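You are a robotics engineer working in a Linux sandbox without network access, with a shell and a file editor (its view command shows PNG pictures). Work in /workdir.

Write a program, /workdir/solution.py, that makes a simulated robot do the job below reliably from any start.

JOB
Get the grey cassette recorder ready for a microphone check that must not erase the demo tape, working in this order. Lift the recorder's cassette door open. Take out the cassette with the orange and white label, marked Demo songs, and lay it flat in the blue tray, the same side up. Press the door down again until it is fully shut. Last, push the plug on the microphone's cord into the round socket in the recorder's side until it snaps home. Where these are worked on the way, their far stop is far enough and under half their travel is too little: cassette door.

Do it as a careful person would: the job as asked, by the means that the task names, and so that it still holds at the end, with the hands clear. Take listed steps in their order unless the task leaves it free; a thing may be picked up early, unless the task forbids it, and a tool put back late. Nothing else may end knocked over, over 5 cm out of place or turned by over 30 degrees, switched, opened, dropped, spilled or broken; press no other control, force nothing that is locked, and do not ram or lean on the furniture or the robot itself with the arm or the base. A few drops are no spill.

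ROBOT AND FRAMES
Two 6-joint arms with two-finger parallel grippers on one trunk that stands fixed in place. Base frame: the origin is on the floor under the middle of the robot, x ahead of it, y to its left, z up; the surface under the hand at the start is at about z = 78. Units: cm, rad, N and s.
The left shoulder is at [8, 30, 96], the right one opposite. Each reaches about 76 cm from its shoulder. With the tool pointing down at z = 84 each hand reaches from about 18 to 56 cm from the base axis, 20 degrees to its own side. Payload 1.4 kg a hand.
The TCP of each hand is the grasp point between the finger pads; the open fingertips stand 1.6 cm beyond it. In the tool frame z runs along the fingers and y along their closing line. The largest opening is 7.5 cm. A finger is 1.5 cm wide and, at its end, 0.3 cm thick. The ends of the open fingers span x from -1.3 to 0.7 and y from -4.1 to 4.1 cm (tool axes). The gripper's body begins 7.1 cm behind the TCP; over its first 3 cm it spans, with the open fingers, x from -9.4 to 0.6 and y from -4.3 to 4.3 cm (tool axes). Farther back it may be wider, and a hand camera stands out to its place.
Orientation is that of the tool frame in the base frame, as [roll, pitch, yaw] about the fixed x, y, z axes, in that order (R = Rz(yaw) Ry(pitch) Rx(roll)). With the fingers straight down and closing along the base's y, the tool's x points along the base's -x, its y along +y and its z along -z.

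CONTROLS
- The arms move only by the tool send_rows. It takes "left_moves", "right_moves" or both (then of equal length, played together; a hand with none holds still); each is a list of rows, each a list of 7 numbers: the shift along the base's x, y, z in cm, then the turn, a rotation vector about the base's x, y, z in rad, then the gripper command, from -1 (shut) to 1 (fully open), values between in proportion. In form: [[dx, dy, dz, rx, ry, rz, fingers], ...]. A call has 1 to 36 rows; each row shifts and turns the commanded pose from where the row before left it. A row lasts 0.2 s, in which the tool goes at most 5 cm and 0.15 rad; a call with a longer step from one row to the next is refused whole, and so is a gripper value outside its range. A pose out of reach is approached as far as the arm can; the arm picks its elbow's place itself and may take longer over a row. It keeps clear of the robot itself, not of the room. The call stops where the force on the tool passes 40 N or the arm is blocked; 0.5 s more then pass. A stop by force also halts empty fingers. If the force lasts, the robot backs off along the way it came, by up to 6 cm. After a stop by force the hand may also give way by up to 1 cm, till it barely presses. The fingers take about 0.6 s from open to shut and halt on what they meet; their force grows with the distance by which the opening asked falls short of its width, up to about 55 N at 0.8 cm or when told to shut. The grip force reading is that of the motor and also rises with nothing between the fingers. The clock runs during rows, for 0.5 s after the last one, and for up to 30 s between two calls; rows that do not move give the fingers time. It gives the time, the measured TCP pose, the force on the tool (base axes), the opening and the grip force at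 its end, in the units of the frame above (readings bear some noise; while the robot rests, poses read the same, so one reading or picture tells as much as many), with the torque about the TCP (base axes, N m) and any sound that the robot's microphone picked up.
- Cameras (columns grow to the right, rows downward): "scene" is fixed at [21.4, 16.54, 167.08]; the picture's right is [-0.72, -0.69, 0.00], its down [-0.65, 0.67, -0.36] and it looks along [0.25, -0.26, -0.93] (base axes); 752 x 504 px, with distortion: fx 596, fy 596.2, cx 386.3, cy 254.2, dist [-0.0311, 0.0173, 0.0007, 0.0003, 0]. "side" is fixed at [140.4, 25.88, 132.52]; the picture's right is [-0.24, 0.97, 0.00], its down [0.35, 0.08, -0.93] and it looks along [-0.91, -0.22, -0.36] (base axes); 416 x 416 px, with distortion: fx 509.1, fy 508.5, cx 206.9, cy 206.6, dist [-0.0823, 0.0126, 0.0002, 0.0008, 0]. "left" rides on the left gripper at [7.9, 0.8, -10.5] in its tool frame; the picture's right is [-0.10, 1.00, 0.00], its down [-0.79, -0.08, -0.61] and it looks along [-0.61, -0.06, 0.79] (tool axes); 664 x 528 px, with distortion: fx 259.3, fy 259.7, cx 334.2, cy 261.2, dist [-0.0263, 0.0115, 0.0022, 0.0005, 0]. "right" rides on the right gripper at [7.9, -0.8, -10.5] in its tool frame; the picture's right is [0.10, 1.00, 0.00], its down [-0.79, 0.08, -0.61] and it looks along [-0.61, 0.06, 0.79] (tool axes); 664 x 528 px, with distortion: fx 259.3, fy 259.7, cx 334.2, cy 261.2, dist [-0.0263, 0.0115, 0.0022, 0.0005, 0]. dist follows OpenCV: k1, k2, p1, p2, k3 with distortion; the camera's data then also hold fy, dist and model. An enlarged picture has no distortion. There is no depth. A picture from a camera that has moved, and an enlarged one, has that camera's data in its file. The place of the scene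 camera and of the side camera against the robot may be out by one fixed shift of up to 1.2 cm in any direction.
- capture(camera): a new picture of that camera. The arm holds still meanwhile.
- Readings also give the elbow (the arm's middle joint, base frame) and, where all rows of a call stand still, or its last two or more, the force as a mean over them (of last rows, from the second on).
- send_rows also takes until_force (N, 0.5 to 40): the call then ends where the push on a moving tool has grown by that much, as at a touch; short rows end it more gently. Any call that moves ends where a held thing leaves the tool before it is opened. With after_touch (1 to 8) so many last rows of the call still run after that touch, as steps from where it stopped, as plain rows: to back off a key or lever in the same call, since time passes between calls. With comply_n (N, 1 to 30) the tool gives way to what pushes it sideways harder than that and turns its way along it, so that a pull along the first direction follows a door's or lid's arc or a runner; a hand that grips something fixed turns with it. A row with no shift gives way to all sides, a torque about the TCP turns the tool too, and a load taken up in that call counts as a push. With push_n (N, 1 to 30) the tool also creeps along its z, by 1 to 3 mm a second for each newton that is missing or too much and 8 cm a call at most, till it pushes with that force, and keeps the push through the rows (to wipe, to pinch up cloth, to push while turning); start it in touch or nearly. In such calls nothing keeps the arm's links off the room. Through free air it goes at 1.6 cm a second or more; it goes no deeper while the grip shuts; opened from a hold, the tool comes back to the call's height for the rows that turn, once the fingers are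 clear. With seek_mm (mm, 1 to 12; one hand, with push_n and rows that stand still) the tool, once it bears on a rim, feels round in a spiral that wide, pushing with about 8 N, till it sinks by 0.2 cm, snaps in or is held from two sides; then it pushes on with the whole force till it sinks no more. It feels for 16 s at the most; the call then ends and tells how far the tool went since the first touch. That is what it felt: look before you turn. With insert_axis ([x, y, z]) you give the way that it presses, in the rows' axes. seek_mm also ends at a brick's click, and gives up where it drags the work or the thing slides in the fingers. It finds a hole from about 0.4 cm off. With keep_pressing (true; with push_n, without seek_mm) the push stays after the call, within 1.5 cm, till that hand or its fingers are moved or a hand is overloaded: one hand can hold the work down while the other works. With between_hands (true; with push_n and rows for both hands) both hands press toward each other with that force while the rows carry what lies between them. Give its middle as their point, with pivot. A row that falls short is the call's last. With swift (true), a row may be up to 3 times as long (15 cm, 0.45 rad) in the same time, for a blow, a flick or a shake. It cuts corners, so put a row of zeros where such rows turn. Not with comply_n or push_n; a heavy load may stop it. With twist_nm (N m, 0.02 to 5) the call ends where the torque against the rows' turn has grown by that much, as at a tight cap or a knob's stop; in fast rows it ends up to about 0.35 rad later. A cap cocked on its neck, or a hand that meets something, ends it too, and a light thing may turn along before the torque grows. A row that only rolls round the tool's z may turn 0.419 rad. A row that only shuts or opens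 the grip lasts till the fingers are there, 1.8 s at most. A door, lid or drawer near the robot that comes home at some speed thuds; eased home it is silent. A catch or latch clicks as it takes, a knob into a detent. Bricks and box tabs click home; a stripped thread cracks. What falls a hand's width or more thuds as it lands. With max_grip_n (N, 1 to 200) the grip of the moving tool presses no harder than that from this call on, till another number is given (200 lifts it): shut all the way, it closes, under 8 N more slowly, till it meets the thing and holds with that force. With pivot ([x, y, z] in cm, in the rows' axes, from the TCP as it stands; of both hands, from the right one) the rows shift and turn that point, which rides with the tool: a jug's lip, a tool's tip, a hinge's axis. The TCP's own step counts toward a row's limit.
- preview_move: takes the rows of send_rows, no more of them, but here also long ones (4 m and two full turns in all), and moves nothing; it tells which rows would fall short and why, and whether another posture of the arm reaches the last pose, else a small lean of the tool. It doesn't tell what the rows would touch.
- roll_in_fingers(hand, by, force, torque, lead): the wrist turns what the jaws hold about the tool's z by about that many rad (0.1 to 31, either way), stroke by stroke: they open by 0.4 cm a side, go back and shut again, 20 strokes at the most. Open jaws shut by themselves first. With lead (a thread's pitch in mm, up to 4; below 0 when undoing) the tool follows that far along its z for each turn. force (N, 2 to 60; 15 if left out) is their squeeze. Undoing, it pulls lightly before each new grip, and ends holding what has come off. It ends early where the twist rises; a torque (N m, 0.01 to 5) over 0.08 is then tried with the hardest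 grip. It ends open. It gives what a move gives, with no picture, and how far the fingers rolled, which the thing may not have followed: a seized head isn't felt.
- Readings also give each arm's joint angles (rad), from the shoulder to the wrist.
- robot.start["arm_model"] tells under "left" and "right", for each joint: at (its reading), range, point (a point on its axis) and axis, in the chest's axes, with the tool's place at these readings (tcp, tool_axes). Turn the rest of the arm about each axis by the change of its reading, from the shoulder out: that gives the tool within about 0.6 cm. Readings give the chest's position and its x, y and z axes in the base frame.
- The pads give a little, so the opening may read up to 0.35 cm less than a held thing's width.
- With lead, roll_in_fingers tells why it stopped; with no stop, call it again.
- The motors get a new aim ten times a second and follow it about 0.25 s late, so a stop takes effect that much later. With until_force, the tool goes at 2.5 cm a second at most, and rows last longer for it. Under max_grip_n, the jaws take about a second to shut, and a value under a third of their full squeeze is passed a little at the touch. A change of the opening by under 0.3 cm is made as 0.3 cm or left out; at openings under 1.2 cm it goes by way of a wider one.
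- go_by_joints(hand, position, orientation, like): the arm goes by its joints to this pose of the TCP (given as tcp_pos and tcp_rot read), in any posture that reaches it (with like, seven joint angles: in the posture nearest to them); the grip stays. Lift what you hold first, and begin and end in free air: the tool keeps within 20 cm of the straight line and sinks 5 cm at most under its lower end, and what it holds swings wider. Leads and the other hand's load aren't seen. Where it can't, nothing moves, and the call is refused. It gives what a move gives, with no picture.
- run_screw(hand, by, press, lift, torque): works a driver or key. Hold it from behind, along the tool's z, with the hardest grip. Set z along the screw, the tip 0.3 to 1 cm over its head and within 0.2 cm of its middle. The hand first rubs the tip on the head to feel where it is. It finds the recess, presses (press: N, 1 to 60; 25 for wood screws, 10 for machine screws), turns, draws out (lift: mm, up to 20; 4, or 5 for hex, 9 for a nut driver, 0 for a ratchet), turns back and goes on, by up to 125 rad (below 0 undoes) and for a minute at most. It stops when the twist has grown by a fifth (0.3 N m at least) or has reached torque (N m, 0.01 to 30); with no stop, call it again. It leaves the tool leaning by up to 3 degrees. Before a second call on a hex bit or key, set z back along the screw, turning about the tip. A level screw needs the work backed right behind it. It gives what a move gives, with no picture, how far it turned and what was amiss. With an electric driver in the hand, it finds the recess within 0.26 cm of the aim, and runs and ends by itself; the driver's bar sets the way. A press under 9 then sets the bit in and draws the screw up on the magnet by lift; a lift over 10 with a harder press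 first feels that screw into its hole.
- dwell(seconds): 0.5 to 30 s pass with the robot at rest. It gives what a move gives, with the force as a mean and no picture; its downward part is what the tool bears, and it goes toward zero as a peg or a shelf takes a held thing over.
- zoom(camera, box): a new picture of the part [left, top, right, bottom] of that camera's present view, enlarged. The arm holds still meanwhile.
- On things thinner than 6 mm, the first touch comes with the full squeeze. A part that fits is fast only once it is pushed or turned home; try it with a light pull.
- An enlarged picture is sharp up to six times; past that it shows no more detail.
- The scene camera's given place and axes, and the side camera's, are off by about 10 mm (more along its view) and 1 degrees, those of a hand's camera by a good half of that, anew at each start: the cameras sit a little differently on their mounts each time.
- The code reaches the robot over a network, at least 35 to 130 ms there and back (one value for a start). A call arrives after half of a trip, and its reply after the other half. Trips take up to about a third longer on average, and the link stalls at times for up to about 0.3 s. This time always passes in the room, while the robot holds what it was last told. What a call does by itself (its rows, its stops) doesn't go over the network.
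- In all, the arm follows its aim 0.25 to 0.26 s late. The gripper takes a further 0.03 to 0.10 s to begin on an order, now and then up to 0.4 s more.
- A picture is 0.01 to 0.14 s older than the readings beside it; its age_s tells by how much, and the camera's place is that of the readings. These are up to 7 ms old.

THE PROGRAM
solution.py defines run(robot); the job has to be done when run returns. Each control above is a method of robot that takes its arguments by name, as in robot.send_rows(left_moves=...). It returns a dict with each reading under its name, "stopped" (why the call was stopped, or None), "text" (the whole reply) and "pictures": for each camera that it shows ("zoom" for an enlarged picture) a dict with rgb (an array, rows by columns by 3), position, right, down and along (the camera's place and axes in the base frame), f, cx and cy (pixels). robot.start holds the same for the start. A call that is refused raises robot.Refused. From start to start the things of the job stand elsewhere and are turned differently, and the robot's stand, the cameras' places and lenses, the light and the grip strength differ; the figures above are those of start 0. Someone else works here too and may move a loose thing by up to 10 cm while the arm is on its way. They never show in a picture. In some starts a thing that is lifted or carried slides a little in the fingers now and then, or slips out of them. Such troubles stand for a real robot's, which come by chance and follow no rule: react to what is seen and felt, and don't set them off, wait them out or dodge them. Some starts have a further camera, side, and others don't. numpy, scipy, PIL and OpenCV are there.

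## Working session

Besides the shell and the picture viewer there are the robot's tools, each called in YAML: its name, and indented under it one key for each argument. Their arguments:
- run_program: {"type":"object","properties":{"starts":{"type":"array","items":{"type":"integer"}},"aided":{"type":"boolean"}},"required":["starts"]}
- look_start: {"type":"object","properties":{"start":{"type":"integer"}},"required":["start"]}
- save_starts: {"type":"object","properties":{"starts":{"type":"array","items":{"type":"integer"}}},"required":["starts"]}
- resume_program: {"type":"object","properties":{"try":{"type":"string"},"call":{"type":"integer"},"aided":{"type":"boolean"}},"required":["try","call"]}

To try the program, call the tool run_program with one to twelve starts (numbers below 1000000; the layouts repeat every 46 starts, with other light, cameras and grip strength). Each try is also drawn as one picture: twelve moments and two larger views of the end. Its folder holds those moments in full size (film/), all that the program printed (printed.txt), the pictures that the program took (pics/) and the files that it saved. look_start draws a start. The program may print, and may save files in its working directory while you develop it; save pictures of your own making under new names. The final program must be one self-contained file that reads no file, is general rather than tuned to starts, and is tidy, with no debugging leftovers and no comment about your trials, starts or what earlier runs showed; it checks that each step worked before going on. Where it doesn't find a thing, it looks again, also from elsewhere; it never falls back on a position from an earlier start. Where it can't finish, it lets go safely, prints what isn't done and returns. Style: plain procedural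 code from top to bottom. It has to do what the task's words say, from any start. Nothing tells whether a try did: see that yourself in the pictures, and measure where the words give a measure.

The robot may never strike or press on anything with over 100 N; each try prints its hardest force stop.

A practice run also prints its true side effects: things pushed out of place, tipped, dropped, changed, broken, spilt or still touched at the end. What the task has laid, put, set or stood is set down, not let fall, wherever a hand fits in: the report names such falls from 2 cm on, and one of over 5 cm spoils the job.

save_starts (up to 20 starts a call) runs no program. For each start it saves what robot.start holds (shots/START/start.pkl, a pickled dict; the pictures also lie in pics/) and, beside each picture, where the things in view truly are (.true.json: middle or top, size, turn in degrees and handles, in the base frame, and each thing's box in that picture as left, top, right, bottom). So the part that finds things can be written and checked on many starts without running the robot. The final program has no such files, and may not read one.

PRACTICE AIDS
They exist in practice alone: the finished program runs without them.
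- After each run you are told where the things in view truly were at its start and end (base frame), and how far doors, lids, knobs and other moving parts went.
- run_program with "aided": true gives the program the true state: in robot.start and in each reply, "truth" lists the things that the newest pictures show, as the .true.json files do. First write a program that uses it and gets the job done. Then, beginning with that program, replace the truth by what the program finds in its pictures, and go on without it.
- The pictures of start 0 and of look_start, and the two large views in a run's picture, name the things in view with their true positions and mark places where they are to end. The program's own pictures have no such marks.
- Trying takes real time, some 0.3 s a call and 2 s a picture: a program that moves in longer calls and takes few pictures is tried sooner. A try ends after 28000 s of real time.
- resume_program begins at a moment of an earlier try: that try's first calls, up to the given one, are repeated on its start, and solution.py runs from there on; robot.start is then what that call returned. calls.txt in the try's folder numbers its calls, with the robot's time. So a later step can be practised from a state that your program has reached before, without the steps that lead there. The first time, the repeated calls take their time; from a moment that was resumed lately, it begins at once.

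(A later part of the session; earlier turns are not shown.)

```bash
cd /workdir && wc -l p*.py dbg.py && cat p0_head.py p4_job.py
```

```text
   79 p0_head.py
  407 p1_vision.py
  217 p2_motion.py
  181 p3_look.py
  515 p4_job.py
  185 dbg.py
 1584 total
"""Ready the cassette recorder for a microphone check: open its door, lay the demo
cassette in the blue tray, shut the door and plug the microphone in.

A cassette that lies on the shut door is first set aside on the desk, since it would
fall off as the door rises. Things are found by fitting outline models to the pictures,
and the same fits tell where each hand truly is. Lengths are in cm, angles in rad.
"""
from itertools import product

import cv2
import numpy as np
from numpy import radians
from numpy.linalg import inv, norm
from scipy.ndimage import gaussian_filter1d
from scipy.spatial.transform import Rotation

DESK = 78.0
SHOULDERS = {"left": np.array([6.0, 30.0, 96.0]), "right": np.array([6.0, -30.0, 96.0])}
WORK_AREA = np.array([50.0, 0.0, DESK])     # the middle of what the two arms reach
OPENING = 7.5
TIP = (0.65, 0.0, 1.45)     # midway between the fingertips' corners on the camera's side (tool frame)

# Tints: how a part's colour differs from what surrounds it, as weights on red, green and blue.
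LIGHT, DARK = (0.33, 0.33, 0.33), (-0.33, -0.33, -0.33)
RED, NOT_WOOD, BLUISH = (1.0, -1.0, 0.0), (-0.8, 0.0, 0.4), (-0.25, 0.0, 0.65)

# Models are lists of rounded boxes: middle, half size of the core, rounding radius, tint.
# A box without a tint only hides what lies behind it.
# The recorder's frame lies on the desk under its middle, with the socket towards -x.
RECORDER = [((0, 0, 2.2), (6.98, 11.9, 1.9), 0.5, NOT_WOOD),
            ((0, 0, 0.25), (9, 14, 0.3), 0, None),
            ((0, 0, 4.7), (7.14, 12.12, 0.2), 0.1, None),
            ((0, 0, 5.0), (7.22, 12.2, 0), 0, BLUISH),
            ((-4.0, -8.25, 5.02), (2.5, 0.6, 0), 0, LIGHT),
            ((-5.1, -10.54, 5.28), (1.1, 0.92, 0.27), 0.12, RED)]
RECORDER += [((x, -10.54, 5.28), (1.1, 0.92, 0.27), 0.12, LIGHT) for x in (-1.7, 1.7, 5.1)]
RECORDER += [((0, y, 5.0), (6.0, 0.14, 0), 0, DARK) for y in (5.1, 8.1, 11.1)]
DOOR = [((0, -1.75, 5.48), (5.87, 4.28, 0.34), 0.1, DARK),
        ((0, -6.64, 5.87), (1.98, 0.52, 0.13), 0, DARK)]
HINGE, KNOB, SOCKET = (0, 2.4, 5.6), (5.2, -8.0, 6.2), (-7.68, -3.0, 2.4)
CASSETTE = [((0, 0, 0), (4.86, 3.06, 0.33), 0.12, DARK),
            ((0, 0.655, 0.46), (4.4, 2.065, 0), 0, LIGHT),
            ((0, 0.185, 0.46), (4.4, 1.095, 0), 0, RED)]
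TRAY = [((0, 0, 0.7), (6.3, 4.05, 0.5), 0.2, NOT_WOOD)]

# The plug is a row of rods along x, pin ahead: from, to, radius, tint, ends that show.
PLUG = [(-1.8, 1.8, 0.6, DARK, (-1, 1)), (1.8, 4.3, 0.27, NOT_WOOD, (1,)), (-2.6, -1.8, 0.33, DARK, ())]
BARREL = [(-1.8, 1.4, 0.6, DARK, (-1,)), (-1.8, 1.4, 0.6, LIGHT, ()), (-2.6, -1.8, 0.3, DARK, ())]
PIN = [(3.0, 4.3, 0.29, BLUISH, (1,))]

# One finger's outline as its camera sees it (tool frame, y from the pad), and points for each stretch.
FINGER = [(-3.15, 0.0, -2.02), (-1.65, -0.06, -0.09), (-0.41, -0.06, 1.31), (0.59, -0.04, 1.35),
          (0.72, 0.2, 1.25), (0.77, 0.65, -1.49), (0.85, 1.52, -3.81)]
FINGER_POINTS = (8, 8, 8, 4, 14, 10)

# The hand's outermost points (tool frame), each with the room that it needs.
HAND_POINTS = [((8.7, 0, -12.7), 2.2)]
HAND_POINTS += [((x, y, z), room) for x, z, room in ((-9.4, -7.1, 1.0), (0.6, -7.1, 1.0), (-3.2, -2.0, 0.4))
                for y in (-4.3, 4.3)]

# The share of a thing's outline that a picture must show for the thing to count as seen.
SURE = {"recorder": 0.45, "cassette": 0.5, "tray": 0.45, "plug": 0.5}

# The opening of the fingers when they hold a thing.
GRIPPED = {"cassette": 6.3, "plug": 1.05}

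UP, DOWN = np.array([0, 0, 1.0]), np.array([0, 0, -1.0])
LEANS = (0.0, -0.08, 0.08, -0.16, 0.16)     # sideways leans that gain reach when the cassette is set down
SKEWS = 0.07 * np.arange(-4, 5)             # turns against the cassette that the open fingers have room for

now = {}        # the latest readings
arms = {}       # for each hand: the corrections to its readings and its camera, its grip, whether it is out
things = {}     # each thing's last seen pose, the door's angle and the scene camera's correction
sounds = []     # what the robot has heard


class Unfinished(Exception):
    """The job can't be carried on."""



# ---------------------------------------------------------------- the cassette

def holds(hand, cassette, back, leans=(0.0,), skews=(0.0,)):
    """The ways in which a hand can hold the cassette by its long sides at this pose, back from
    its middle: each with its awkwardness, the fingers' tilt, and the tool's pose on the cassette."""
    found = []
    for end, lean, skew, tilt in product((0, np.pi), leans, skews, radians(np.arange(15, 66, 5))):
        grip = frame(rotvec=(0, 0, end)) @ frame((-back - 0.5, 0, 3.2 * abs(lean)), (lean, 0, skew))
        grip = grip @ tool_pose((0.5, 0, -0.3), 0, tilt)
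        knob = apply(inv(cassette @ grip) @ things["recorder"], KNOB)
        spare = margin(hand, cassette @ grip)
        if spare > 0.8 and (abs(abs(knob[1]) - 3.7) > 1.5 or np.hypot(knob[0], knob[2] - 1) > 2.2):
            askew = 3 * abs(lean) + 7 * abs(skew) + (skew != 0)
            found.append((tilt + 0.05 * back + askew + 0.15 * max(4 - spare, 0), tilt, grip))
    return found


def squared(grip):
    """The hold once the closing fingers have turned the cassette square to them."""
    tip, skew = apply(grip, TIP), wrap(np.arctan2(-grip[0, 1], grip[1, 1]), np.pi)
    return frame(tip * [1, 0, 1], (0, 0, -skew)) @ frame(-tip) @ grip


def release_hold(options, tilt):
    """The best hold for setting down a cassette that was gripped at tilt, with its awkwardness.
    The two tilts may differ, as the cassette pivots in the fingers when it lands."""
    return min(((cost + 1.5 * abs(other - tilt), grip) for cost, other, grip in options),
               key=lambda option: option[0], default=(np.inf, None))


def plan_pick(source, target):
    """The hand and hold of the easiest pick from which the cassette can be set down at the target.
    After picks that failed, chance has a say, so that other holds are tried."""
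    best, random = (np.inf, None, None), np.random.default_rng(things["failed picks"])
    for hand, back in product(arms, (2.0, 3.3)):
        picks = holds(hand, source, back, skews=SKEWS)
        releases = holds(hand, target, back, LEANS) if picks else []
        for cost, tilt, grip in picks:
            cost += release_hold(releases, tilt)[0] + random.uniform(0, 0.5 * max(things["failed picks"] - 1, 0))
            best = min(best, (cost, hand, grip), key=lambda plan: plan[0])
    return best[1:]


def holding(hand, name):
    return arms[hand]["grip"] == -1 and abs(now[hand + "_width"] - GRIPPED[name]) < 0.35


def hover_pose(hand, pose):
    """Far enough above a pose for the camera to see the recorder well."""
    return above(hand, pose, max(DESK + 10 - apply(pose, TIP)[2], 7))


def pick_cassette(robot, hand, grip):
    """Close the fingers on the cassette. Tells whether they hold it."""
    reach_out(robot, hand, hover_pose(hand, things["cassette"] @ grip), OPENING)
    if not sight(robot, hand, "cassette") or lies_in_well() and door_is_shut():
        return False
    pose = things["cassette"] @ grip
    if margin(hand, pose) < 0:
        return False
    move(robot, hand, raised(pose, 2.5), 0.4)
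    if home_in(robot, hand, "cassette") and glide(robot, hand, pose, DOWN) < 0.35:
        set_grip(robot, hand, 0, 25)
        note("gripped")
        if holding(hand, "cassette"):
            return True
        set_grip(robot, hand, OPENING)
    del things["cassette"]
    rise(robot, hand, 5)
    return False


def check_hold(view, hand, grip):
    """The tool's pose on the held cassette as the view shows it; the cassette is then hidden in that view."""
    pose = hand_pose(hand) @ inv(grip)
    pivot = pose @ frame(grip[:3, 3])
    seen, support = fit(view, CASSETTE, pose, pivot, (0.4, 0.08, 0.15, 0.015, 0.1, 0.015), search=1000)
    note("cassette held", view, seen, support, gap(np.eye(4), inv(pose) @ seen))
    pose = seen if support > 0.6 else pose
    hide(view, apply(pose, list(product((-5.1, 5.1), (-3.3, 3.3), (-0.5, 0.5)))))
    return inv(pose) @ hand_pose(hand)


def landing(hand, grip, target):
    """The tool's pose to set the cassette, held so, down at the target, or None."""
    back = -apply(grip, TIP)[0] * np.sign(grip[0, 2])
    release = release_hold(holds(hand, target, back, LEANS), np.arccos(-grip[2, 2]))[1]
    return None if release is None else target @ release


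def set_down(robot, hand, pose, within=np.inf):
    """Lower what the hand holds until it rests, and let go. Tells whether it did:
    the hand keeps hold if it comes to rest more than within above the pose."""
    height = glide(robot, hand, raised(pose, 0.5), DOWN, push=4.0) + 0.5     # firm enough to pivot it level
    if height < 0.6:
        height = glide(robot, hand, raised(pose, -0.4), DOWN, push=1.0) - 0.4
    if height < within:
        set_grip(robot, hand, now[hand + "_width"] + 0.6)
    rise(robot, hand, 3)
    return height < within


def in_tray():
    """The pose of a cassette that lies in the middle of the tray."""
    return things["tray"] @ frame((0, 0, 0.7))


def deliver(robot, hand, grip, target, height, to_tray):
    """Carry the held cassette over the target, and watch it and the tray while setting it down.
    Returns the pose at which it was let go, or None."""
    for _ in range(3):
        pose = landing(hand, grip, target)
        if pose is None or not holding(hand, "cassette"):
            break
        travel(robot, hand, above(hand, pose, 6), height)
        if not holding(hand, "cassette"):
            break
        view = take_view(robot, hand)
        grip = check_hold(view, hand, grip)
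        if to_tray:
            if not recognise(robot, view, "tray"):
                break
            moved, target = norm(gap(target, in_tray())[:2]) > 3, in_tray()
            pose = landing(hand, grip, target)
            if moved or pose is None:
                continue
        move(robot, hand, raised(pose, 3.2), 0.4, pace=1.5)
        if not holding(hand, "cassette"):
            break
        view = take_view(robot, hand)
        grip = check_hold(view, hand, grip)
        pose = landing(hand, grip, target)
        if pose is None or to_tray and not home_in(robot, hand, "tray", view):
            continue
        if set_down(robot, hand, pose, within=0.9):
            return target
    return None


def carry_cassette(robot, target, to_tray):
    """One attempt to bring the cassette to the target pose. If it can't go there, it is put back."""
    hand, grip = plan_pick(things["cassette"], target)
    note("plan", None, None, None, hand, None if grip is None else np.degrees(np.arccos(-grip[2, 2])), grip)
    if hand is None:
        drag_cassette(robot)
        return
    if not pick_cassette(robot, hand, grip):
        things["failed picks"] += 1
        return
    things["failed picks"], start = 0, hand_pose(hand)
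    height = 8.5 if crosses_recorder(things.pop("cassette"), target) else 5.0
    rise(robot, hand, 3)
    laid = deliver(robot, hand, squared(grip), target, height, to_tray)
    if laid is not None:
        things["cassette"] = laid
        move(robot, hand, above(hand, hand_pose(hand), 7))
        view = look(robot, hand)
        for name in ("cassette", "tray") if to_tray else ("cassette",):
            recognise(robot, view, name)
    elif holding(hand, "cassette"):
        note("PUTBACK")
        travel(robot, hand, raised(start, 2.5), height)
        set_down(robot, hand, start)
    else: note("LOST")


def crosses_recorder(source, target):
    """Whether the straight way between two poses comes near the recorder."""
    way = apply(inv(things["recorder"]), np.linspace(source[:3, 3], target[:3, 3], 20))
    return ((np.abs(way[:, 0]) < 12.5) & (np.abs(way[:, 1]) < 17)).any()


def drag_cassette(robot):
    """Where no hand can line up with the cassette on the door, hook shut fingers
    over its far side and draw it to the near side of the door."""
    start, hooks = things["cassette"], []
    spot = apply(start, (0, 4.1 * np.sign(start[0, 1]), 0.1))
    for tilt, roll, hand in product(radians([45, 50, 55, 60, 65, 70]), (0, 0.4, -0.4, 0.8, -0.8), arms):
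        back = inward(hand, frame(spot))
        hooks.append((hand, tool_pose(spot, np.arctan2(-back[1], -back[0]), tilt, roll)))
    hand, pose = max(hooks, key=lambda option: min(margin(*option), 1.0))
    note("drag", None, pose, None, hand, margin(hand, pose), np.degrees(np.arccos(-pose[2, 2])), pose[2, 1])
    if not lies_on_recorder() or margin(hand, pose) < -0.8:
        raise Unfinished("the cassette lies out of reach")
    reach_out(robot, hand, hover_pose(hand, pose), OPENING)
    if sight(robot, hand, "cassette"):
        pose = things.pop("cassette") @ inv(start) @ pose
        arms[hand]["grip"] = -1.0
        move(robot, hand, raised(pose, 2.0), 0.4)
        creep(robot, hand, raised(pose, -0.3), DOWN, push=1.5)
        for _ in range(12):
            if now["stopped"] or apply(inv(things["recorder"]) @ hand_pose(hand), TIP)[0] < 0.9:
                break
            shift(robot, hand, (-0.8, 0, 0), pace=0.2)
        note("dragged", None, None, None, gap(hand_pose(hand), pose), lead(hand))
        ease_off(robot, hand)
        rise(robot, hand, 5)


def lies_in_well():
    x, y, z = apply(inv(things["recorder"]), things["cassette"][:3, 3])
    return abs(x) < 2 and abs(y + 2) < 2 and z < 5.1


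def lies_on_recorder():
    return things["cassette"][2, 3] > DESK + 3.5 and not lies_in_well()


def lies_in_tray():
    pose = inv(in_tray()) @ things["cassette"]
    note("in tray", None, None, None, gap(np.eye(4), pose))
    corners = apply(pose, list(product((-5, 5), (-3.2, 3.2), [0])))
    return (np.abs(corners) < (6.7, 4.4, 0.7)).all()


def parking_place(robot):
    go_home(robot)
    spots, room = free_spots(take_view(robot, "scene"))
    worth = np.minimum(room, 2.5) - 0.1 * norm(spots - things["recorder"][:3, 3] + [12, 6, 0], axis=1)
    for spot in spots[np.argsort(-worth)]:
        place = frame(spot + [0, 0, 0.45])
        if all(release_hold(holds(hand, place, 2.0), radians(60))[0] < np.inf for hand in arms):
            return place
    raise Unfinished("there is no free place on the desk for the cassette")


def clear_door(robot):
    """Set the cassette aside if it lies on the recorder; one that can't be seen lies under the door."""
    if not seek(robot, "cassette"):
        return True
    if lies_on_recorder():
        carry_cassette(robot, parking_place(robot), to_tray=False)
    return "cassette" in things and not lies_on_recorder()


def stow_cassette(robot):
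    locate(robot, "tray")
    locate(robot, "cassette")
    if not lies_in_tray():
        direct = plan_pick(things["cassette"], in_tray())[0] is not None    # else it goes by way of the desk
        carry_cassette(robot, in_tray() if direct else parking_place(robot), to_tray=direct)
    return "cassette" in things and "tray" in things and lies_in_tray()


# ---------------------------------------------------------------- the door

def lever_pose(angle, spot, width):
    """The right hand, rolled so that its lower finger lies flat, with that finger's corner at a spot of the door."""
    tilt = np.interp(angle, radians([8, 45]), radians([56, 75]))
    return tool_pose(apply(door_pose(angle), spot), yaw_of(things["recorder"]) + radians(26), tilt, radians(70),
                     np.add(TIP, (0, -width / 2, 0)))


def measure_door(robot, hand):
    """Take the door's angle from the hand's camera and, with the hand away, from above."""
    views = [look(robot, hand, 0.6)]
    go_home(robot)
    views.append(enlarged(robot, take_view(robot, "scene"), apply(things["recorder"], (0, -2, 8)), 12))
    things["door"] = find_door_angle(views)
    for view in views: note("door", view, door_pose(things["door"]))


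def lift_tab(robot):
    """Slip a fingertip under the door's tab from the side, and lift the door ajar. Tells whether it got there."""
    beside, under = lever_pose(0, (-3.2, -6.8, 5.0), 3.0), lever_pose(0, (-1.3, -6.55, 5.1), 3.0)
    move(robot, "right", raised(beside, 1.9), 0.3)
    look(robot, "right", 0.3)
    move(robot, "right", raised(beside, 1.6), 0.3)
    level = glide(robot, "right", beside, DOWN, push=1.3)      # the fingertip finds the recorder's top by touch
    if level > 0.6 or glide(robot, "right", raised(under, level), things["recorder"][:3, 0], push=1.5) > 1.2:
        move(robot, "right", raised(beside, 0.6), 0.5)
        rise(robot, "right", 5)
        return False
    creep(robot, "right", lever_pose(radians(7), (-1.2, -6.5, 5.55), 3.0), UP, push=5.0)     # until the catch gives
    for angle in radians([17, 25, 35]):
        move(robot, "right", lever_pose(angle, (-1.0, -6.55, 5.55), 3.0), 0.35, pace=1.0)
    move(robot, "right", lever_pose(radians(30), (-2.5, -9.0, 5.5), 3.0), pace=1.0)
    things["door"] = radians(35)
    return True


def open_door(robot):
    """Lift the door by its tab; then reach under it with shut fingers and swing it up to its stop."""
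    sweep = [(20, -8.5), (20, -4.6), (35, -4.6), (50, -4.0), (65, -3.5), (78, -3.5), (90, -3.5), (99, -3.5)]
    sweep = [lever_pose(radians(angle), (-3.0, y, 5.55), 0.3) for angle, y in sweep]
    reach_out(robot, "right", above("right", lever_pose(0, (-3.0, -6.85, 5.38), 3.0), 6), 3.0)
    if not look(robot, "right")["placed"]:
        return False
    if min(reach_margin("right", pose) for pose in sweep) < -0.5:
        raise Unfinished("the door is out of reach")
    if things["door"] > radians(32) or lift_tab(robot):
        set_grip(robot, "right", 0.3)
        for pose in sweep:
            if not move(robot, "right", pose, 0.5, pace=1.0) and now["stopped"]:
                break
            note("sweep", None, None, None, gap(hand_pose("right"), pose))
        things["door"] = radians(99)
        shift(robot, "right", things["recorder"][:3, :3] @ (0, -4, 0), pace=1.0)
        shift(robot, "right", things["recorder"][:3, :3] @ (-6, -2, 1))
    measure_door(robot, "right")
    return things["door"] > radians(88)


def shut_door(robot):
    """Sweep the door down with the shut fingers of the left hand, and press it home."""
    spot, heading = np.array([-3.5, -4.2, 6.0]), yaw_of(things["recorder"]) - radians(35)
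    for tilt in radians([45, 50, 55, 60, 65]):
        pushing = lambda angle: tool_pose(apply(door_pose(angle), spot), heading, tilt)
        if min(reach_margin("left", pushing(angle)) for angle in (0, 0.5, 1.0)) > 3:
            break
    behind = frame((0, 2, 0)) @ pushing(radians(100))
    reach_out(robot, "left", frame((-5, 3, 3)) @ behind, 0.3)
    if not look(robot, "left")["placed"]:
        return False
    move(robot, "left", behind)
    for angle in radians([90, 70, 50, 30, 14]):
        move(robot, "left", pushing(angle), 0.6, pace=1.0)
    things["door"] = 0.0
    glide(robot, "left", raised(pushing(0), -1.0), DOWN, push=1.5)
    shift(robot, "left", 1.5 * UP)
    arms["left"]["grip"] = 1.0
    move(robot, "left", above("left", pushing(0), 8))
    measure_door(robot, "left")
    return door_is_shut()


# ---------------------------------------------------------------- the plug

def socket_pose(grip, depth):
    """The left tool's pose with the pin's tip this deep in the socket, rolled about the pin towards the shoulder."""
    return things["recorder"] @ frame(SOCKET) @ frame((depth - 4.3, 0, 0), (-0.6, 0, 0)) @ grip


def pick_plug(robot, grip):
    """Take the plug by its barrel and lift it. Tells whether the left hand holds it."""
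    if margin("left", things["plug"] @ grip) < -1:
        raise Unfinished("the plug is out of reach")
    reach_out(robot, "left", hover_pose("left", things["plug"] @ grip), OPENING)
    if not sight(robot, "left", "plug"):
        return False
    pose = things["plug"] @ grip
    arms["left"]["grip"] = 0.0
    move(robot, "left", raised(pose, 2.5), 0.4)
    view = enlarged(robot, take_view(robot, "left"), apply(things["plug"], (1, 0, 0)), 4.5)
    if home_in(robot, "left", "plug", view) and glide(robot, "left", pose, DOWN) < 0.3:
        set_grip(robot, "left", 0)
    rise(robot, "left", 2.5)
    return holding("left", "plug")


def hold_recorder(robot):
    """Press the recorder on the desk by its shut door with the right hand. Tells whether it does."""
    poses = [things["recorder"] @ tool_pose((x, -4.3, 6.0), radians(50), tilt, radians(20))
             for x, tilt in product((0.5, -2, -4), radians([50, 57, 64]))]
    pose = max(poses, key=lambda option: min(margin("right", option), 2.5))
    arms["right"].update(out=True, grip=1.0)
    travel(robot, "right", above("right", pose, 7))
    if not look(robot, "right")["placed"]:
        return False
    arms["right"]["grip"] = -1.0
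    for push in (5.0, 4.0, 3.0):       # an arm that leads too far counts as blocked and stops pressing
        move(robot, "right", raised(pose, 1.5), 0.5)
        left = creep(robot, "right", raised(pose, -2.0), DOWN, push, force=15)
        if not now["stopped"]:
            shift(robot, "right", -0.7 * pose[:3, 2], pace=0.3)     # the fingertips now also pull against the push
            note("pressing", None, None, None, gap(hand_pose("right"), pose), lead("right"))
            return 0.7 < left < 2.7 and not now["stopped"]
    return False


def aim_pin(robot, grip):
    """Before the socket, see where the hole and the pin truly are. Returns the tool's pose on the plug, or None."""
    peep = socket_pose(grip, -2.2) @ frame((0, 0.3, 0))      # from here the hole shows between the fingers
    move(robot, "left", peep, 0.25, pace=1.5)
    hole = things["recorder"] @ frame(SOCKET)
    view = enlarged(robot, take_view(robot, "left"), hole[:3, 3], 3.0)
    seen, support = fit(view, socket_outline, things["recorder"], hole, (0.1, 0.35, 0.35, 0.02, 0, 0), search=1000)
    note("socket", view, seen, support, gap(hole, seen @ frame(SOCKET)))
    if support < 0.3:
        return None
    correct_hand("left", view, things["recorder"] @ inv(seen))
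    plug = hand_pose("left") @ inv(grip)
    seen, support = fit(view, pin_outline, plug, plug, (0.15, 0.05, 0.1, 0, 0.08, 0.03), search=1000)
    note("pin", view, seen, support, gap(np.eye(4), inv(plug) @ seen))
    return inv(seen) @ hand_pose("left") if support > 0.25 else grip


def seat_plug(robot, grip):
    """Bring the plug lightly up to the socket. Tells whether the socket guides it: then it can't be nudged down."""
    axes = things["recorder"][:3, :3]
    for side, up in ((0, 0.05), (-0.3, 0.05), (0.3, 0.05), (0, 0.35), (0, -0.25)):
        line = frame(axes @ (0, side, up))
        move(robot, "left", line @ socket_pose(grip, -0.5), 0.3, pace=1.0)
        left = creep(robot, "left", line @ socket_pose(grip, 4.8), axes[:, 0], push=1.0)
        if snapped() or not 0.9 < left < 2.5:
            return False
        before = hand_pose("left")
        shift(robot, "left", axes @ (0.6, 0, -1.8), pace=0.4)
        note("seat", None, None, None, gap(socket_pose(grip, 0), before)[:3], gap(before, hand_pose("left"))[2])
        if snapped() or now["stopped"]:
            return False
        if gap(before, hand_pose("left"))[2] > -0.45:
            shift(robot, "left", 1.4 * UP, pace=0.5)
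            return True
        shift(robot, "left", axes @ (-2.5, 0, 1.8), pace=0.6)
    return False


def push_plug_home(robot, grip):
    """Tells whether the plug snapped in or holds against a light pull; else it is drawn out again.
    The firm push is aimed towards the recorder's middle, so that the recorder doesn't slew."""
    axes = things["recorder"][:3, :3]
    sounds.clear()
    if seat_plug(robot, grip) and not snapped():
        beyond = frame(0.9 * axes[:, 0]) @ hand_pose("left")
        creep(robot, "left", beyond, axes[:, 0], push=3.0, aside=0.1 * axes[:, 1])
    ease_off(robot, "left")
    return snapped() or glide(robot, "left", socket_pose(grip, -1.5), -axes[:, 0]) > 3.3 or snapped()


def insert_plug(robot, grip):
    """Aim and push, with the pin raised by a few degrees: the soft wrist lets it dip under the push."""
    for raise_by in radians([3, 6, 0]):
        look(robot, "left", 0.6)
        aimed = aim_pin(robot, grip) if holding("left", "plug") else None
        if aimed is None:
            break
        if push_plug_home(robot, frame((2.4, 0, 0), (0, -raise_by, 0)) @ frame((-2.4, 0, 0)) @ aimed):
            return True
        move(robot, "left", raised(socket_pose(grip, -3), 5))
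    return False


def plug_in(robot):
    locate(robot, "plug")
    grip, home = tool_pose((-0.3, 0, -0.42), 0, radians(35)), False
    if pick_plug(robot, grip):
        move(robot, "left", raised(socket_pose(grip, -3), 5))
        home = hold_recorder(robot) and insert_plug(robot, grip)
        ease_off(robot, "right")
        rise(robot, "right", 6)
        go_home(robot, ["right"])
        if not home and holding("left", "plug"):
            move(robot, "left", raised(things["plug"] @ grip, 2.5), 0.4, pace=1.5)
            glide(robot, "left", things["plug"] @ grip, DOWN, push=3.0)
    things.pop("plug", None)
    if arms["left"]["grip"] < 0.5:
        set_grip(robot, "left", 4.0)
        rise(robot, "left", 7)
    return home and is_plugged_in(robot)


def is_plugged_in(robot):
    """Whether the barrel, dark or light against what lies behind it, shows where it does when the plug is home."""
    set_grip(robot, "left", OPENING)
    home = things["recorder"] @ frame(SOCKET) @ frame((-1.5, 0, 0))
    view = enlarged(robot, look(robot, "left", 0.6), home[:3, 3], 4.5)
    seen, support = fit(view, lambda view, pose: rod_outline(view, BARREL, pose), home, home,
                        (0.5, 0.15, 0.1, 0, 0.02, 0.03), search=400)
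    note("plug home", view, seen, support, gap(home, seen))
    return support > 0.17 and (inv(home) @ seen)[0, 3] > -0.6


# ---------------------------------------------------------------- the job

def take_bearings(robot):
    """Let each hand see the recorder, which ties its readings to the other cameras."""
    for hand in arms:
        for offset in ((0, -2), (-6, 3)):
            if not arms[hand]["placed"]:
                look_out(robot, hand, offset)
    return all(arm["placed"] for arm in arms.values())


def let_go(robot):
    """Set down whatever a hand still holds, and take the hands away."""
    for hand in arms:
        if arms[hand]["grip"] == -1 and now[hand + "_width"] > 0.7:
            set_down(robot, hand, raised(hand_pose(hand), DESK - apply(hand_pose(hand), TIP)[2]))
    go_home(robot)


def run(robot):
    steps = [(take_bearings, 3, "find the recorder"),
             (clear_door, 8, "clear the door"),
             (open_door, 5, "open the door"),
             (stow_cassette, 8, "lay the cassette in the tray"),
             (shut_door, 5, "shut the door"),
             (plug_in, 6, "plug the microphone in")]
    now.update(robot.start)
    things.clear()
    sounds.clear()
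    things.update({"scene camera": np.eye(4), "door": 0.0, "failed picks": 0})
    for hand in SHOULDERS:
        arms[hand] = {"shift": np.zeros(3), "turn": np.eye(3), "mount": np.eye(4), "grip": 1.0,
                      "command": read_pose(hand), "out": False, "placed": False}
    try:
        for hand in arms:
            calibrate_camera(robot, hand)
        survey_recorder(robot)
        while steps:
            step, attempts, _ = steps[0]
            for _ in range(attempts):
                note("STEP " + steps[0][2])
                if step(robot):
                    break
                survey_recorder(robot)
            else:
                raise Unfinished(f"{attempts} attempts failed")
            del steps[0]
    except (Unfinished, robot.Refused) as trouble:
        print(f"Stopped: {trouble}. Not done: " + ", ".join(name for *_, name in steps) + ".")
    let_go(robot)
```

```bash
cd /workdir && cat p1_vision.py
```

```text
# ---------------------------------------------------------------- poses

def frame(position=(0, 0, 0), rotvec=(0, 0, 0)):
    """A 4x4 pose from a position and a rotation vector."""
    pose = np.eye(4)
    pose[:3, :3] = Rotation.from_rotvec(rotvec).as_matrix()
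    pose[:3, 3] = position
    return pose


def apply(pose, points):
    return np.asarray(points, float) @ pose[:3, :3].T + pose[:3, 3]


def yaw_of(pose):
    return np.arctan2(pose[1, 0], pose[0, 0])


def wrap(angle, period=2 * np.pi):
    return (angle + period / 2) % period - period / 2


def varied(pose, pivot, twists):
    """The pose moved by each twist (shift, then turn), given in the frame pivot."""
    moves = np.tile(np.eye(4), (len(twists), 1, 1))
    moves[:, :3, :3] = Rotation.from_rotvec(twists[:, 3:]).as_matrix()
    moves[:, :3, 3] = twists[:, :3]
    return pivot @ moves @ inv(pivot) @ pose


# ---------------------------------------------------------------- fitting models to pictures

def make_view(picture):
    """An undistorted picture with its camera's pose."""
    f, centre = picture["f"], np.array([picture["cx"], picture["cy"]])
    image = np.ascontiguousarray(picture["rgb"])
    if picture.get("dist") is not None:
        lens = np.array([[f, 0, centre[0]], [0, picture.get("fy", f), centre[1]], [0, 0, 1]])
        square = lens.copy()
        square[1, 1] = f
        image = cv2.undistort(image, lens, np.array(picture["dist"], float), None, square)
    pose = np.eye(4)
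    axes = np.column_stack([picture["right"], picture["down"], picture["along"]])
    pose[:3, :3] = Rotation.from_matrix(axes).as_matrix()
    pose[:3, 3] = picture["position"]
    free = np.zeros(image.shape[:2], np.uint8)
    free[3:-3, 3:-3] = 1
    return {"image": image.astype(np.float32), "f": f, "centre": centre, "pose": pose, "free": free}


def project(view, points):
    local = (points - view["pose"][:3, 3]) @ view["pose"][:3, :3]
    return view["centre"] + view["f"] * local[..., :2] / np.maximum(local[..., 2:], 0.5)


def on_level(view, pixels, z):
    """Where the rays through these pixels meet the height z."""
    rays = np.c_[(pixels - view["centre"]) / view["f"], np.ones(len(pixels))] @ view["pose"][:3, :3].T
    eye = view["pose"][:3, 3]
    return eye + rays * (z - eye[2]) / np.minimum(rays[:, 2:], -1e-6)


def sample(image, pixels):
    pixels = np.asarray(pixels, np.float32)
    return cv2.remap(image, pixels[..., 0], pixels[..., 1], cv2.INTER_LINEAR)


def outline(view, parts, pose, spacing=5.0):
    """Points on the visible outlines of a model's parts, in the model's frame:
    their places, directions along the outline and the tints expected inside."""
    eye = apply(inv(pose), view["pose"][:3, 3])
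    points, tangents, tints, owners = [], [], [], []
    for index, (middle, half, radius, tint) in enumerate(parts):
        if tint is None:
            continue
        middle, half = np.array(middle, float), np.array(half, float)
        for axis in range(3):
            a, b = (axis + 1) % 3, (axis + 2) % 3
            for sign_a, sign_b in ((1, 1), (1, -1), (-1, 1), (-1, -1)):
                sees_a = sign_a * (eye[a] - middle[a]) > half[a]
                sees_b = sign_b * (eye[b] - middle[b]) > half[b]
                if sees_a == sees_b or half[axis] == 0:
                    continue
                side = np.zeros(3)
                side[[a, b]] = sign_a, sign_b
                along, centre = np.eye(3)[axis], middle + side * half
                outward = np.cross(along, centre - eye)
                length = 2 * half[axis] * view["f"] * norm(outward) / norm(centre - eye) ** 2
                count = int(min(length / spacing + 0.5, 60))
                if outward @ side < 0:
                    along, outward = -along, -outward
                steps = ((np.arange(count) + 0.5) / max(count, 1) * 2 - 1) * half[axis]
                points.append(centre + radius * outward / norm(outward) + steps[:, None] * along)
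                tangents += [along] * count
                tints += [tint] * count
                owners += [index] * count
    if not owners:
        return np.zeros((0, 3)), np.zeros((0, 3)), np.zeros((0, 3))
    points, owners = np.vstack(points), np.array(owners)
    middles = np.array([part[0] for part in parts], float)
    halves = np.array([np.add(part[1], 0.8 * part[2]) for part in parts])
    rays = (eye - points)[:, None] + 1e-9
    first = (middles - halves - points[:, None]) / rays
    second = (middles + halves - points[:, None]) / rays
    enter = np.maximum(np.minimum(first, second).max(2), 0)
    leave = np.minimum(np.maximum(first, second).min(2), 1)
    hidden = (leave - enter) * norm(rays, axis=2) > 0.25
    hidden[np.arange(len(points)), owners] = False
    shown = ~hidden.any(1)
    return points[shown], np.array(tangents)[shown], np.array(tints, float)[shown]


def rod_outline(view, rods, pose):
    """The outline of rods that lie along the model's x axis, in the form that outline gives."""
    eye = apply(inv(pose), view["pose"][:3, 3])
    axis = np.array([1.0, 0, 0])
    toward = np.array([0, eye[1], eye[2]]) / norm(eye[1:])
    aside = np.cross(axis, toward)
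    points, outwards, tangents, tints = [], [], [], []
    for start, end, radius, tint, ends in rods:
        for side in (aside, -aside):
            for x in np.arange(start + 0.15, end - 0.1, 0.15):
                points.append(x * axis + radius * side)
                outwards.append(side)
                tangents.append(axis)
        for sign in ends:
            x = end if sign > 0 else start
            rim = -toward if sign * (eye[0] - x) > 0 else toward
            for angle in (-0.9, -0.7, 0.7, 0.9) if radius > 0.5 else (-0.6, -0.3, 0, 0.3, 0.6):
                points.append(x * axis + radius * (np.cos(angle) * rim + np.sin(angle) * aside))
                outwards.append(sign * axis)
                tangents.append(np.cos(angle) * aside - np.sin(angle) * rim)
        tints += [tint] * (len(points) - len(tints))
    points, tangents = np.array(points), np.array(tangents)
    flip = np.sign((np.cross(tangents, points - eye) * outwards).sum(1))
    return points, tangents * flip[:, None], np.array(tints)


def plug_outline(view, pose):
    return rod_outline(view, PLUG, pose)


def pin_outline(view, pose):
    return rod_outline(view, PIN, pose)


def socket_outline(*_):
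    """The dark hole and the bright six-sided nut around it, in the recorder's frame."""
    angles = radians(np.arange(5, 360, 10))
    flats = angles - wrap(angles, np.pi / 3)
    radii = np.r_[np.full(36, 0.3), 0.52 / np.cos(angles - flats)]
    angles, facing = np.r_[angles, angles], np.r_[angles, flats]
    points = SOCKET + radii[:, None] * np.c_[np.zeros(72), np.cos(angles), np.sin(angles)]
    return points, np.c_[np.zeros(72), -np.sin(facing), np.cos(facing)], np.repeat([DARK, LIGHT], 36, axis=0)


def finger_outline(width):
    """The outline of both fingers at this opening, in the tool frame."""
    points, tangents = [], []
    for side in (1, -1):
        line = (np.array(FINGER) + [0, width / 2, 0]) * [1, side, 1]
        for a, b, count in zip(line[:-1], line[1:], FINGER_POINTS):
            points += list(a + (b - a) * (np.arange(count)[:, None] + 0.5) / count)
            tangents += [side * (b - a) / norm(b - a)] * count
    return np.array(points), np.array(tangents), np.tile(DARK, (len(points), 1))


def edge_pixels(view, edges, poses):
    """Pixels and outward unit normals of outline points under one pose or many."""
    points, tangents, _ = edges
    turn = np.swapaxes(poses[..., :3, :3], -1, -2)
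    world = points @ turn + poses[..., None, :3, 3]
    pixels = project(view, world)
    along = project(view, world + 0.01 * tangents @ turn) - pixels
    along /= norm(along, axis=-1, keepdims=True) + 1e-12
    return pixels, np.stack([along[..., 1], -along[..., 0]], -1)


def rate_poses(view, edges, poses, blur):
    """How well the picture's edges, blurred, agree with the outline under each pose."""
    key = ("slopes", blur)
    if key not in view:
        soft = cv2.GaussianBlur(view["image"], (0, 0), blur)
        scale = blur * view["free"][..., None] / (soft.mean(2, keepdims=True) + 15)
        view[key] = [np.gradient(soft, axis=axis).astype(np.float32) * scale.astype(np.float32) for axis in (1, 0)]
    tints = edges[2]
    pixels, normals = edge_pixels(view, edges, poses)
    across = [(sample(slope, pixels) * tints).sum(-1) for slope in view[key]]
    inward = -(across[0] * normals[..., 0] + across[1] * normals[..., 1])
    sideways = np.abs(across[0] * normals[..., 1] - across[1] * normals[..., 0])
    return np.tanh((inward - sideways).clip(0) / 0.12).mean(-1)


def match_edges(view, edges, pose, reach):
    """For each outline point, the offset to the best edge along its normal, and that edge's strength."""
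    tints = edges[2]
    pixels, normals = edge_pixels(view, edges, pose)
    if "linear" not in view:
        view["linear"] = cv2.GaussianBlur(view["image"] ** 2, (0, 0), 0.7)
    offsets = np.arange(-reach - 2, reach + 2.1, 0.5)
    line = pixels[:, None] + offsets[:, None] * normals[:, None]
    along = normals[:, None, ::-1] * [1.5, -1.5]
    light = sum(sample(view["linear"], line + k * along) for k in (-1, 0, 1)) / 3
    profile = (light * tints[:, None]).sum(-1)
    slope = profile[:, :-4] - profile[:, 4:]
    level = np.sqrt(light[:, :-4].mean(-1) + light[:, 4:].mean(-1))
    inner = (slope / (level + 20) ** 2)[:, 1:-1]
    offsets = offsets[2:-2]
    peaks = (slope[:, 1:-1] >= slope[:, :-2]) & (slope[:, 1:-1] > slope[:, 2:]) & (np.abs(offsets[1:-1]) <= reach)
    merit = peaks * np.tanh(inner / 0.3) * np.exp(-0.5 * (offsets[1:-1] / reach) ** 2)
    best, row = merit.argmax(1) + 1, np.arange(len(pixels))
    before, peak, after = slope[row, best - 1], slope[row, best], slope[row, best + 1]
    offset = offsets[best] + 0.25 * (after - before) / np.maximum(2 * peak - before - after, 1e-6)
    free = sample(view["free"], pixels[None])[0] > 0
    strength = np.where(merit.max(1) > 0.03, np.tanh(inner[row, best - 1] / 0.1), 0) * free
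    return np.where(strength > 0, offset, 0), strength, free


def outline_slopes(view, edges, pose, pivot, twist):
    """How far each outline point moves across the outline per unit of each twist."""
    steps = np.vstack([np.zeros(6), 1e-4 * np.eye(6)])
    pixels, normals = edge_pixels(view, edges, varied(pose, pivot, twist + steps))
    return ((pixels[1:] - pixels[0]) * normals[0]).sum(-1).T / 1e-4


def refine(view, shape, pose, pivot, slack, twist, reaches=(6, 4, 3, 2, 2, 2)):
    """Pull the outline onto the picture's edges. Returns the twist, the summed
    support of the outline's points and their number in view."""
    slack = np.asarray(slack, float)
    support, count = 0.0, 0
    for reach in reaches:
        here = varied(pose, pivot, twist[None])[0]
        edges = shape(view, here)
        if len(edges[0]) < 6:
            return twist, 0.0, 0
        offset, strength, free = match_edges(view, edges, here, reach)
        jacobian = outline_slopes(view, edges, pose, pivot, twist) * slack
        current = twist / np.where(slack > 0, slack, np.inf)
        change = np.zeros(6)
        for _ in range(4):
            rest = offset - jacobian @ change
            weight = strength / (1 + (rest / (0.35 * reach)) ** 2) / 4
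            change = np.linalg.solve((jacobian.T * weight) @ jacobian + np.eye(6),
                                     (jacobian.T * weight) @ offset - current)
        twist = twist + change * slack
        support, count = (strength * np.exp(-0.5 * rest ** 2)).sum(), free.sum()
    return twist, support, count


def distinct(points, spacing, count):
    """The indices of the first points that keep this spacing from one another."""
    left, chosen = np.ones(len(points), bool), []
    while left.any() and len(chosen) < count:
        chosen.append(left.argmax())
        left &= norm(points - points[chosen[-1]], axis=1) > spacing
    return chosen


def fit(view, model, pose, pivot, slack, search=3000):
    """The pose of a model near a guess. slack is the guess's spread in the six twists
    about pivot. Returns the pose and the share of its outline that was found."""
    slack = np.asarray(slack, float)
    shape = model if callable(model) else lambda view, at: outline(view, model, at)
    starts = [np.zeros(6)]
    edges = shape(view, pose)
    random = np.random.default_rng(0)
    near = np.abs(edge_pixels(view, edges, pose)[0] - np.array(view["free"].shape[::-1]) / 2).max(1) < 400
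    some = random.permutation(np.flatnonzero(near))[:200]
    if search and len(some) > 6:
        edges = [column[some] for column in edges]
        slopes = outline_slopes(view, edges, pose, pivot, np.zeros(6)) * slack
        stiffness = slopes.T @ slopes / len(slopes)
        measure = np.linalg.cholesky(stiffness + 1e-6 * np.eye(6))
        twists = 1.2 * random.normal(size=(4 * search, 6))
        coarse = [blur for blur in (12, 8, 6, 4) if blur < max(np.sqrt(np.trace(stiffness)) / 5, 5)]
        for blur, count in [(blur, 40) for blur in coarse] + [(3, 30), (3, 20), (2, 15), (2, 10), (1.5, 8)]:
            rating = np.concatenate([rate_poses(view, edges, varied(pose, pivot, batch * slack), blur)
                                     for batch in np.array_split(twists, len(twists) // 400 + 1)])
            twists = twists[np.argsort(0.001 * (twists ** 2).sum(1) - rating)]
            best = twists[distinct(twists @ measure, 0.9 * blur, count)]
            spread = inv(stiffness / (0.55 * blur) ** 2 + 2 * np.eye(6))
            noise = random.multivariate_normal(np.zeros(6), spread, search) * random.uniform(0.3, 1.2, (search, 1))
            twists = np.vstack([best, best[np.arange(search) % len(best)] + noise])
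        starts += list(best * slack)
    results = [refine(view, shape, pose, pivot, slack, start) for start in starts]
    twist, support, count = max(results, key=lambda r: r[1] / (r[2] + 30) - 0.002 * norm(r[0] / (slack + 1e-9)) ** 2)
    return varied(pose, pivot, twist[None])[0], support / (count + 10)


def blobs(view, mask, z, smallest, largest):
    """Middles, at height z, of the mask's patches whose area (cm2) is in range, largest first."""
    _, _, stats, middles = cv2.connectedComponentsWithStats(mask.astype(np.uint8))
    spots = on_level(view, middles[1:], z)
    areas = stats[1:, cv2.CC_STAT_AREA] * (norm(spots - view["pose"][:3, 3], axis=1) / view["f"]) ** 2
    return [spots[i] for i in np.argsort(-areas) if smallest < areas[i] < largest]


def best_fit(view, model, spots, anchor, spread):
    """The best level pose of a model, turned any way, whose anchor point lies near one of the spots."""
    best = None, 0.0
    for spot in spots:
        pose, _ = fit(view, model, frame(spot - anchor), frame(spot), (spread, spread, 0, 0, 0, 3.0), search=2000)
        found = fit(view, model, pose, pose, (0.5, 0.5, 0.5, 0.01, 0.01, 0.05), search=200)
        best = max(best, found, key=lambda result: result[1])
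        if best[1] > 0.62:
            break
    return best


def colours(view):
    """Red, green and blue, each relative to the picture's brightness around it."""
    soft = cv2.GaussianBlur(view["image"], (0, 0), 1.0) + 8
    return np.moveaxis(soft / soft.mean(2, keepdims=True), 2, 0)


def find_recorder(view):
    red, green, blue = colours(view)
    keys = blobs(view, (red - green > 0.4) & (green - blue < 0.35 * (red - green)), DESK + 5.6, 0.8, 12)
    return best_fit(view, RECORDER + DOOR, keys[:8], np.array([-5.1, -10.54, 5.6]), 0.4)


def door_pose(angle):
    """The pose of the door's model when it stands open by angle."""
    return things["recorder"] @ frame(HINGE, (-angle, 0, 0)) @ frame(-np.array(HINGE))


def door_is_shut():
    return things["door"] < radians(2.5)


def find_door_angle(views):
    """The door's angle on which all views agree best."""
    angles = radians(np.arange(0, 103))
    support = np.zeros((len(views), len(angles)))
    for (row, view), (column, angle) in product(enumerate(views), enumerate(angles)):
        edges = outline(view, DOOR, door_pose(angle))
        offset, strength, free = match_edges(view, edges, door_pose(angle), 4)
        support[row, column] = (strength * np.exp(-0.5 * (offset / 2) ** 2)).sum() / (free.sum() + 30)
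    support = (gaussian_filter1d(support, 1.2) + 0.05).prod(0)
    note("angle", None, None, support.max(), int(support.argmax()))
    return angles[support.argmax()]


def surface_height(spots):
    """The height of what a thing would rest on at these spots."""
    x, y, _ = apply(inv(things["recorder"]), spots).T
    on_door = door_is_shut() & (abs(x) < 6) & (-7.2 < y) & (y < 2.6)
    return DESK + 5.0 * ((abs(x) < 7.5) & (abs(y) < 12.5)) + on_door


def find_cassette(view):
    """The label has an orange band with a dark window in it, and a white strip beside it."""
    red, green, _ = colours(view)
    layers = np.dstack([red - green, np.log(cv2.GaussianBlur(view["image"].mean(2), (0, 0), 1.0) + 10)])
    spots = WORK_AREA + np.mgrid[-28:35:0.4, -38:38:0.4, 0:1].reshape(3, -1).T
    spots[:, 2] = surface_height(spots) + 0.45
    band = [(x, y, 0.45) for x in (-3.2, 3.2) for y in (-0.5, 0.85)]
    marks = np.array(band + [(x, 2.1, 0.45) for x in (-3.5, -2, 2, 3.5)] + [(-0.9, 0.2, 0.45), (0.9, 0.2, 0.45)])
    turns, ratings = [frame(rotvec=(0, 0, yaw)) for yaw in radians(np.arange(0, 360, 8))], []
    for turn in turns:
        redness, light = sample(layers, project(view, spots[:, None] + apply(turn, marks))).T
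        orange = np.sort(redness[:4], 0)[:2].mean(0) - np.maximum(redness[4:8].max(0), redness[8:].mean(0))
        ratings.append(np.minimum(2 * orange, light[4:8].min(0) - light[8:].max(0)))
    order = np.argsort(-np.max(ratings, 0))[:400]
    guesses = [frame(spots[i]) @ turns[np.argmax(ratings, 0)[i]] for i in order[distinct(spots[order], 2.0, 4)]]
    fits = [fit(view, CASSETTE, pose, pose, (0.5, 0.4, 0.4, 0.02, 0.02, 0.1), search=400) for pose in guesses]
    return max(fits, key=lambda result: result[1])


def find_tray(view):
    red, _, blue = colours(view)
    size = max(3, int(view["f"] / 60) | 1)
    spots = []
    for blueness in (0.15, 0.0):
        mask = cv2.morphologyEx((blue - red > blueness).astype(np.uint8), cv2.MORPH_OPEN, np.ones((size, size)))
        spots += blobs(view, mask, DESK + 1, 20, 160)[:4]
    return best_fit(view, TRAY, spots, np.array([0, 0, 1.0]), 1.5)


def find_plug(view):
    """The plug is a dark barrel with wood on both sides and a bright grey pin at one end."""
    grey = view["image"].mean(2)
    red, _, blue = colours(view)
    scale = view["f"] / max(1.1 * (view["pose"][2, 3] - DESK), 20)
    disc = lambda size: cv2.getStructuringElement(cv2.MORPH_ELLIPSE, (int(size * scale) | 1,) * 2)
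    dark = np.log((cv2.morphologyEx(grey, cv2.MORPH_CLOSE, disc(2.5)) + 10) / (cv2.dilate(grey, disc(0.5)) + 10))
    dark = cv2.GaussianBlur(dark.clip(0), (0, 0), 0.8 * scale)
    peaks = (dark == cv2.dilate(dark, disc(1.0))) & (dark > 0.1) & (view["free"] > 0)
    spots = on_level(view, np.argwhere(peaks)[:, ::-1], DESK + 0.6)
    turns = np.array([frame(rotvec=(0, 0, yaw)) @ frame((x, y, 0)) for yaw in np.arange(0, 6.28, 0.06)
                      for x in (-0.4, 0.1, 0.6) for y in (-0.2, 0, 0.2)])
    lines = [((-1.3, 0), (1.3, 0)), ((2.4, 0), (3.7, 0)), ((-1.5, 1.3), (3.5, 1.1)), ((-1.5, -1.3), (3.5, -1.1))]
    points = np.c_[np.vstack([np.linspace(*line, 8) for line in lines]), np.zeros(32)]
    points = points @ np.swapaxes(turns[:, :3, :3], 1, 2) + turns[:, None, :3, 3]
    layers, guesses = np.dstack([np.log(grey + 10), red - blue]), []
    for spot in spots[norm(spots - WORK_AREA, axis=1) < 40]:
        values = sample(layers, project(view, spot + points)).reshape(-1, 4, 8, 2).mean(2)
        light, warmth = values[..., 0], values[..., 1]
        rating = np.minimum(light[:, 1:].min(1) - light[:, 0], 2 * (warmth[:, 2:].min(1) - warmth[:, :2].max(1)))
        guesses.append((rating.max(), frame(spot) @ turns[rating.argmax()]))
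    guesses = sorted((guess for guess in guesses if guess[0] > 0.1), key=lambda guess: -guess[0])[:3]
    fits = [fit(view, plug_outline, pose, pose, (0.4, 0.2, 0, 0, 0, 0.08), search=200) for _, pose in guesses]
    return max(fits, key=lambda result: result[1], default=(None, 0.0))


MODELS = {"cassette": CASSETTE, "tray": TRAY, "plug": plug_outline}
FINDERS = {"cassette": find_cassette, "tray": find_tray, "plug": find_plug}
```

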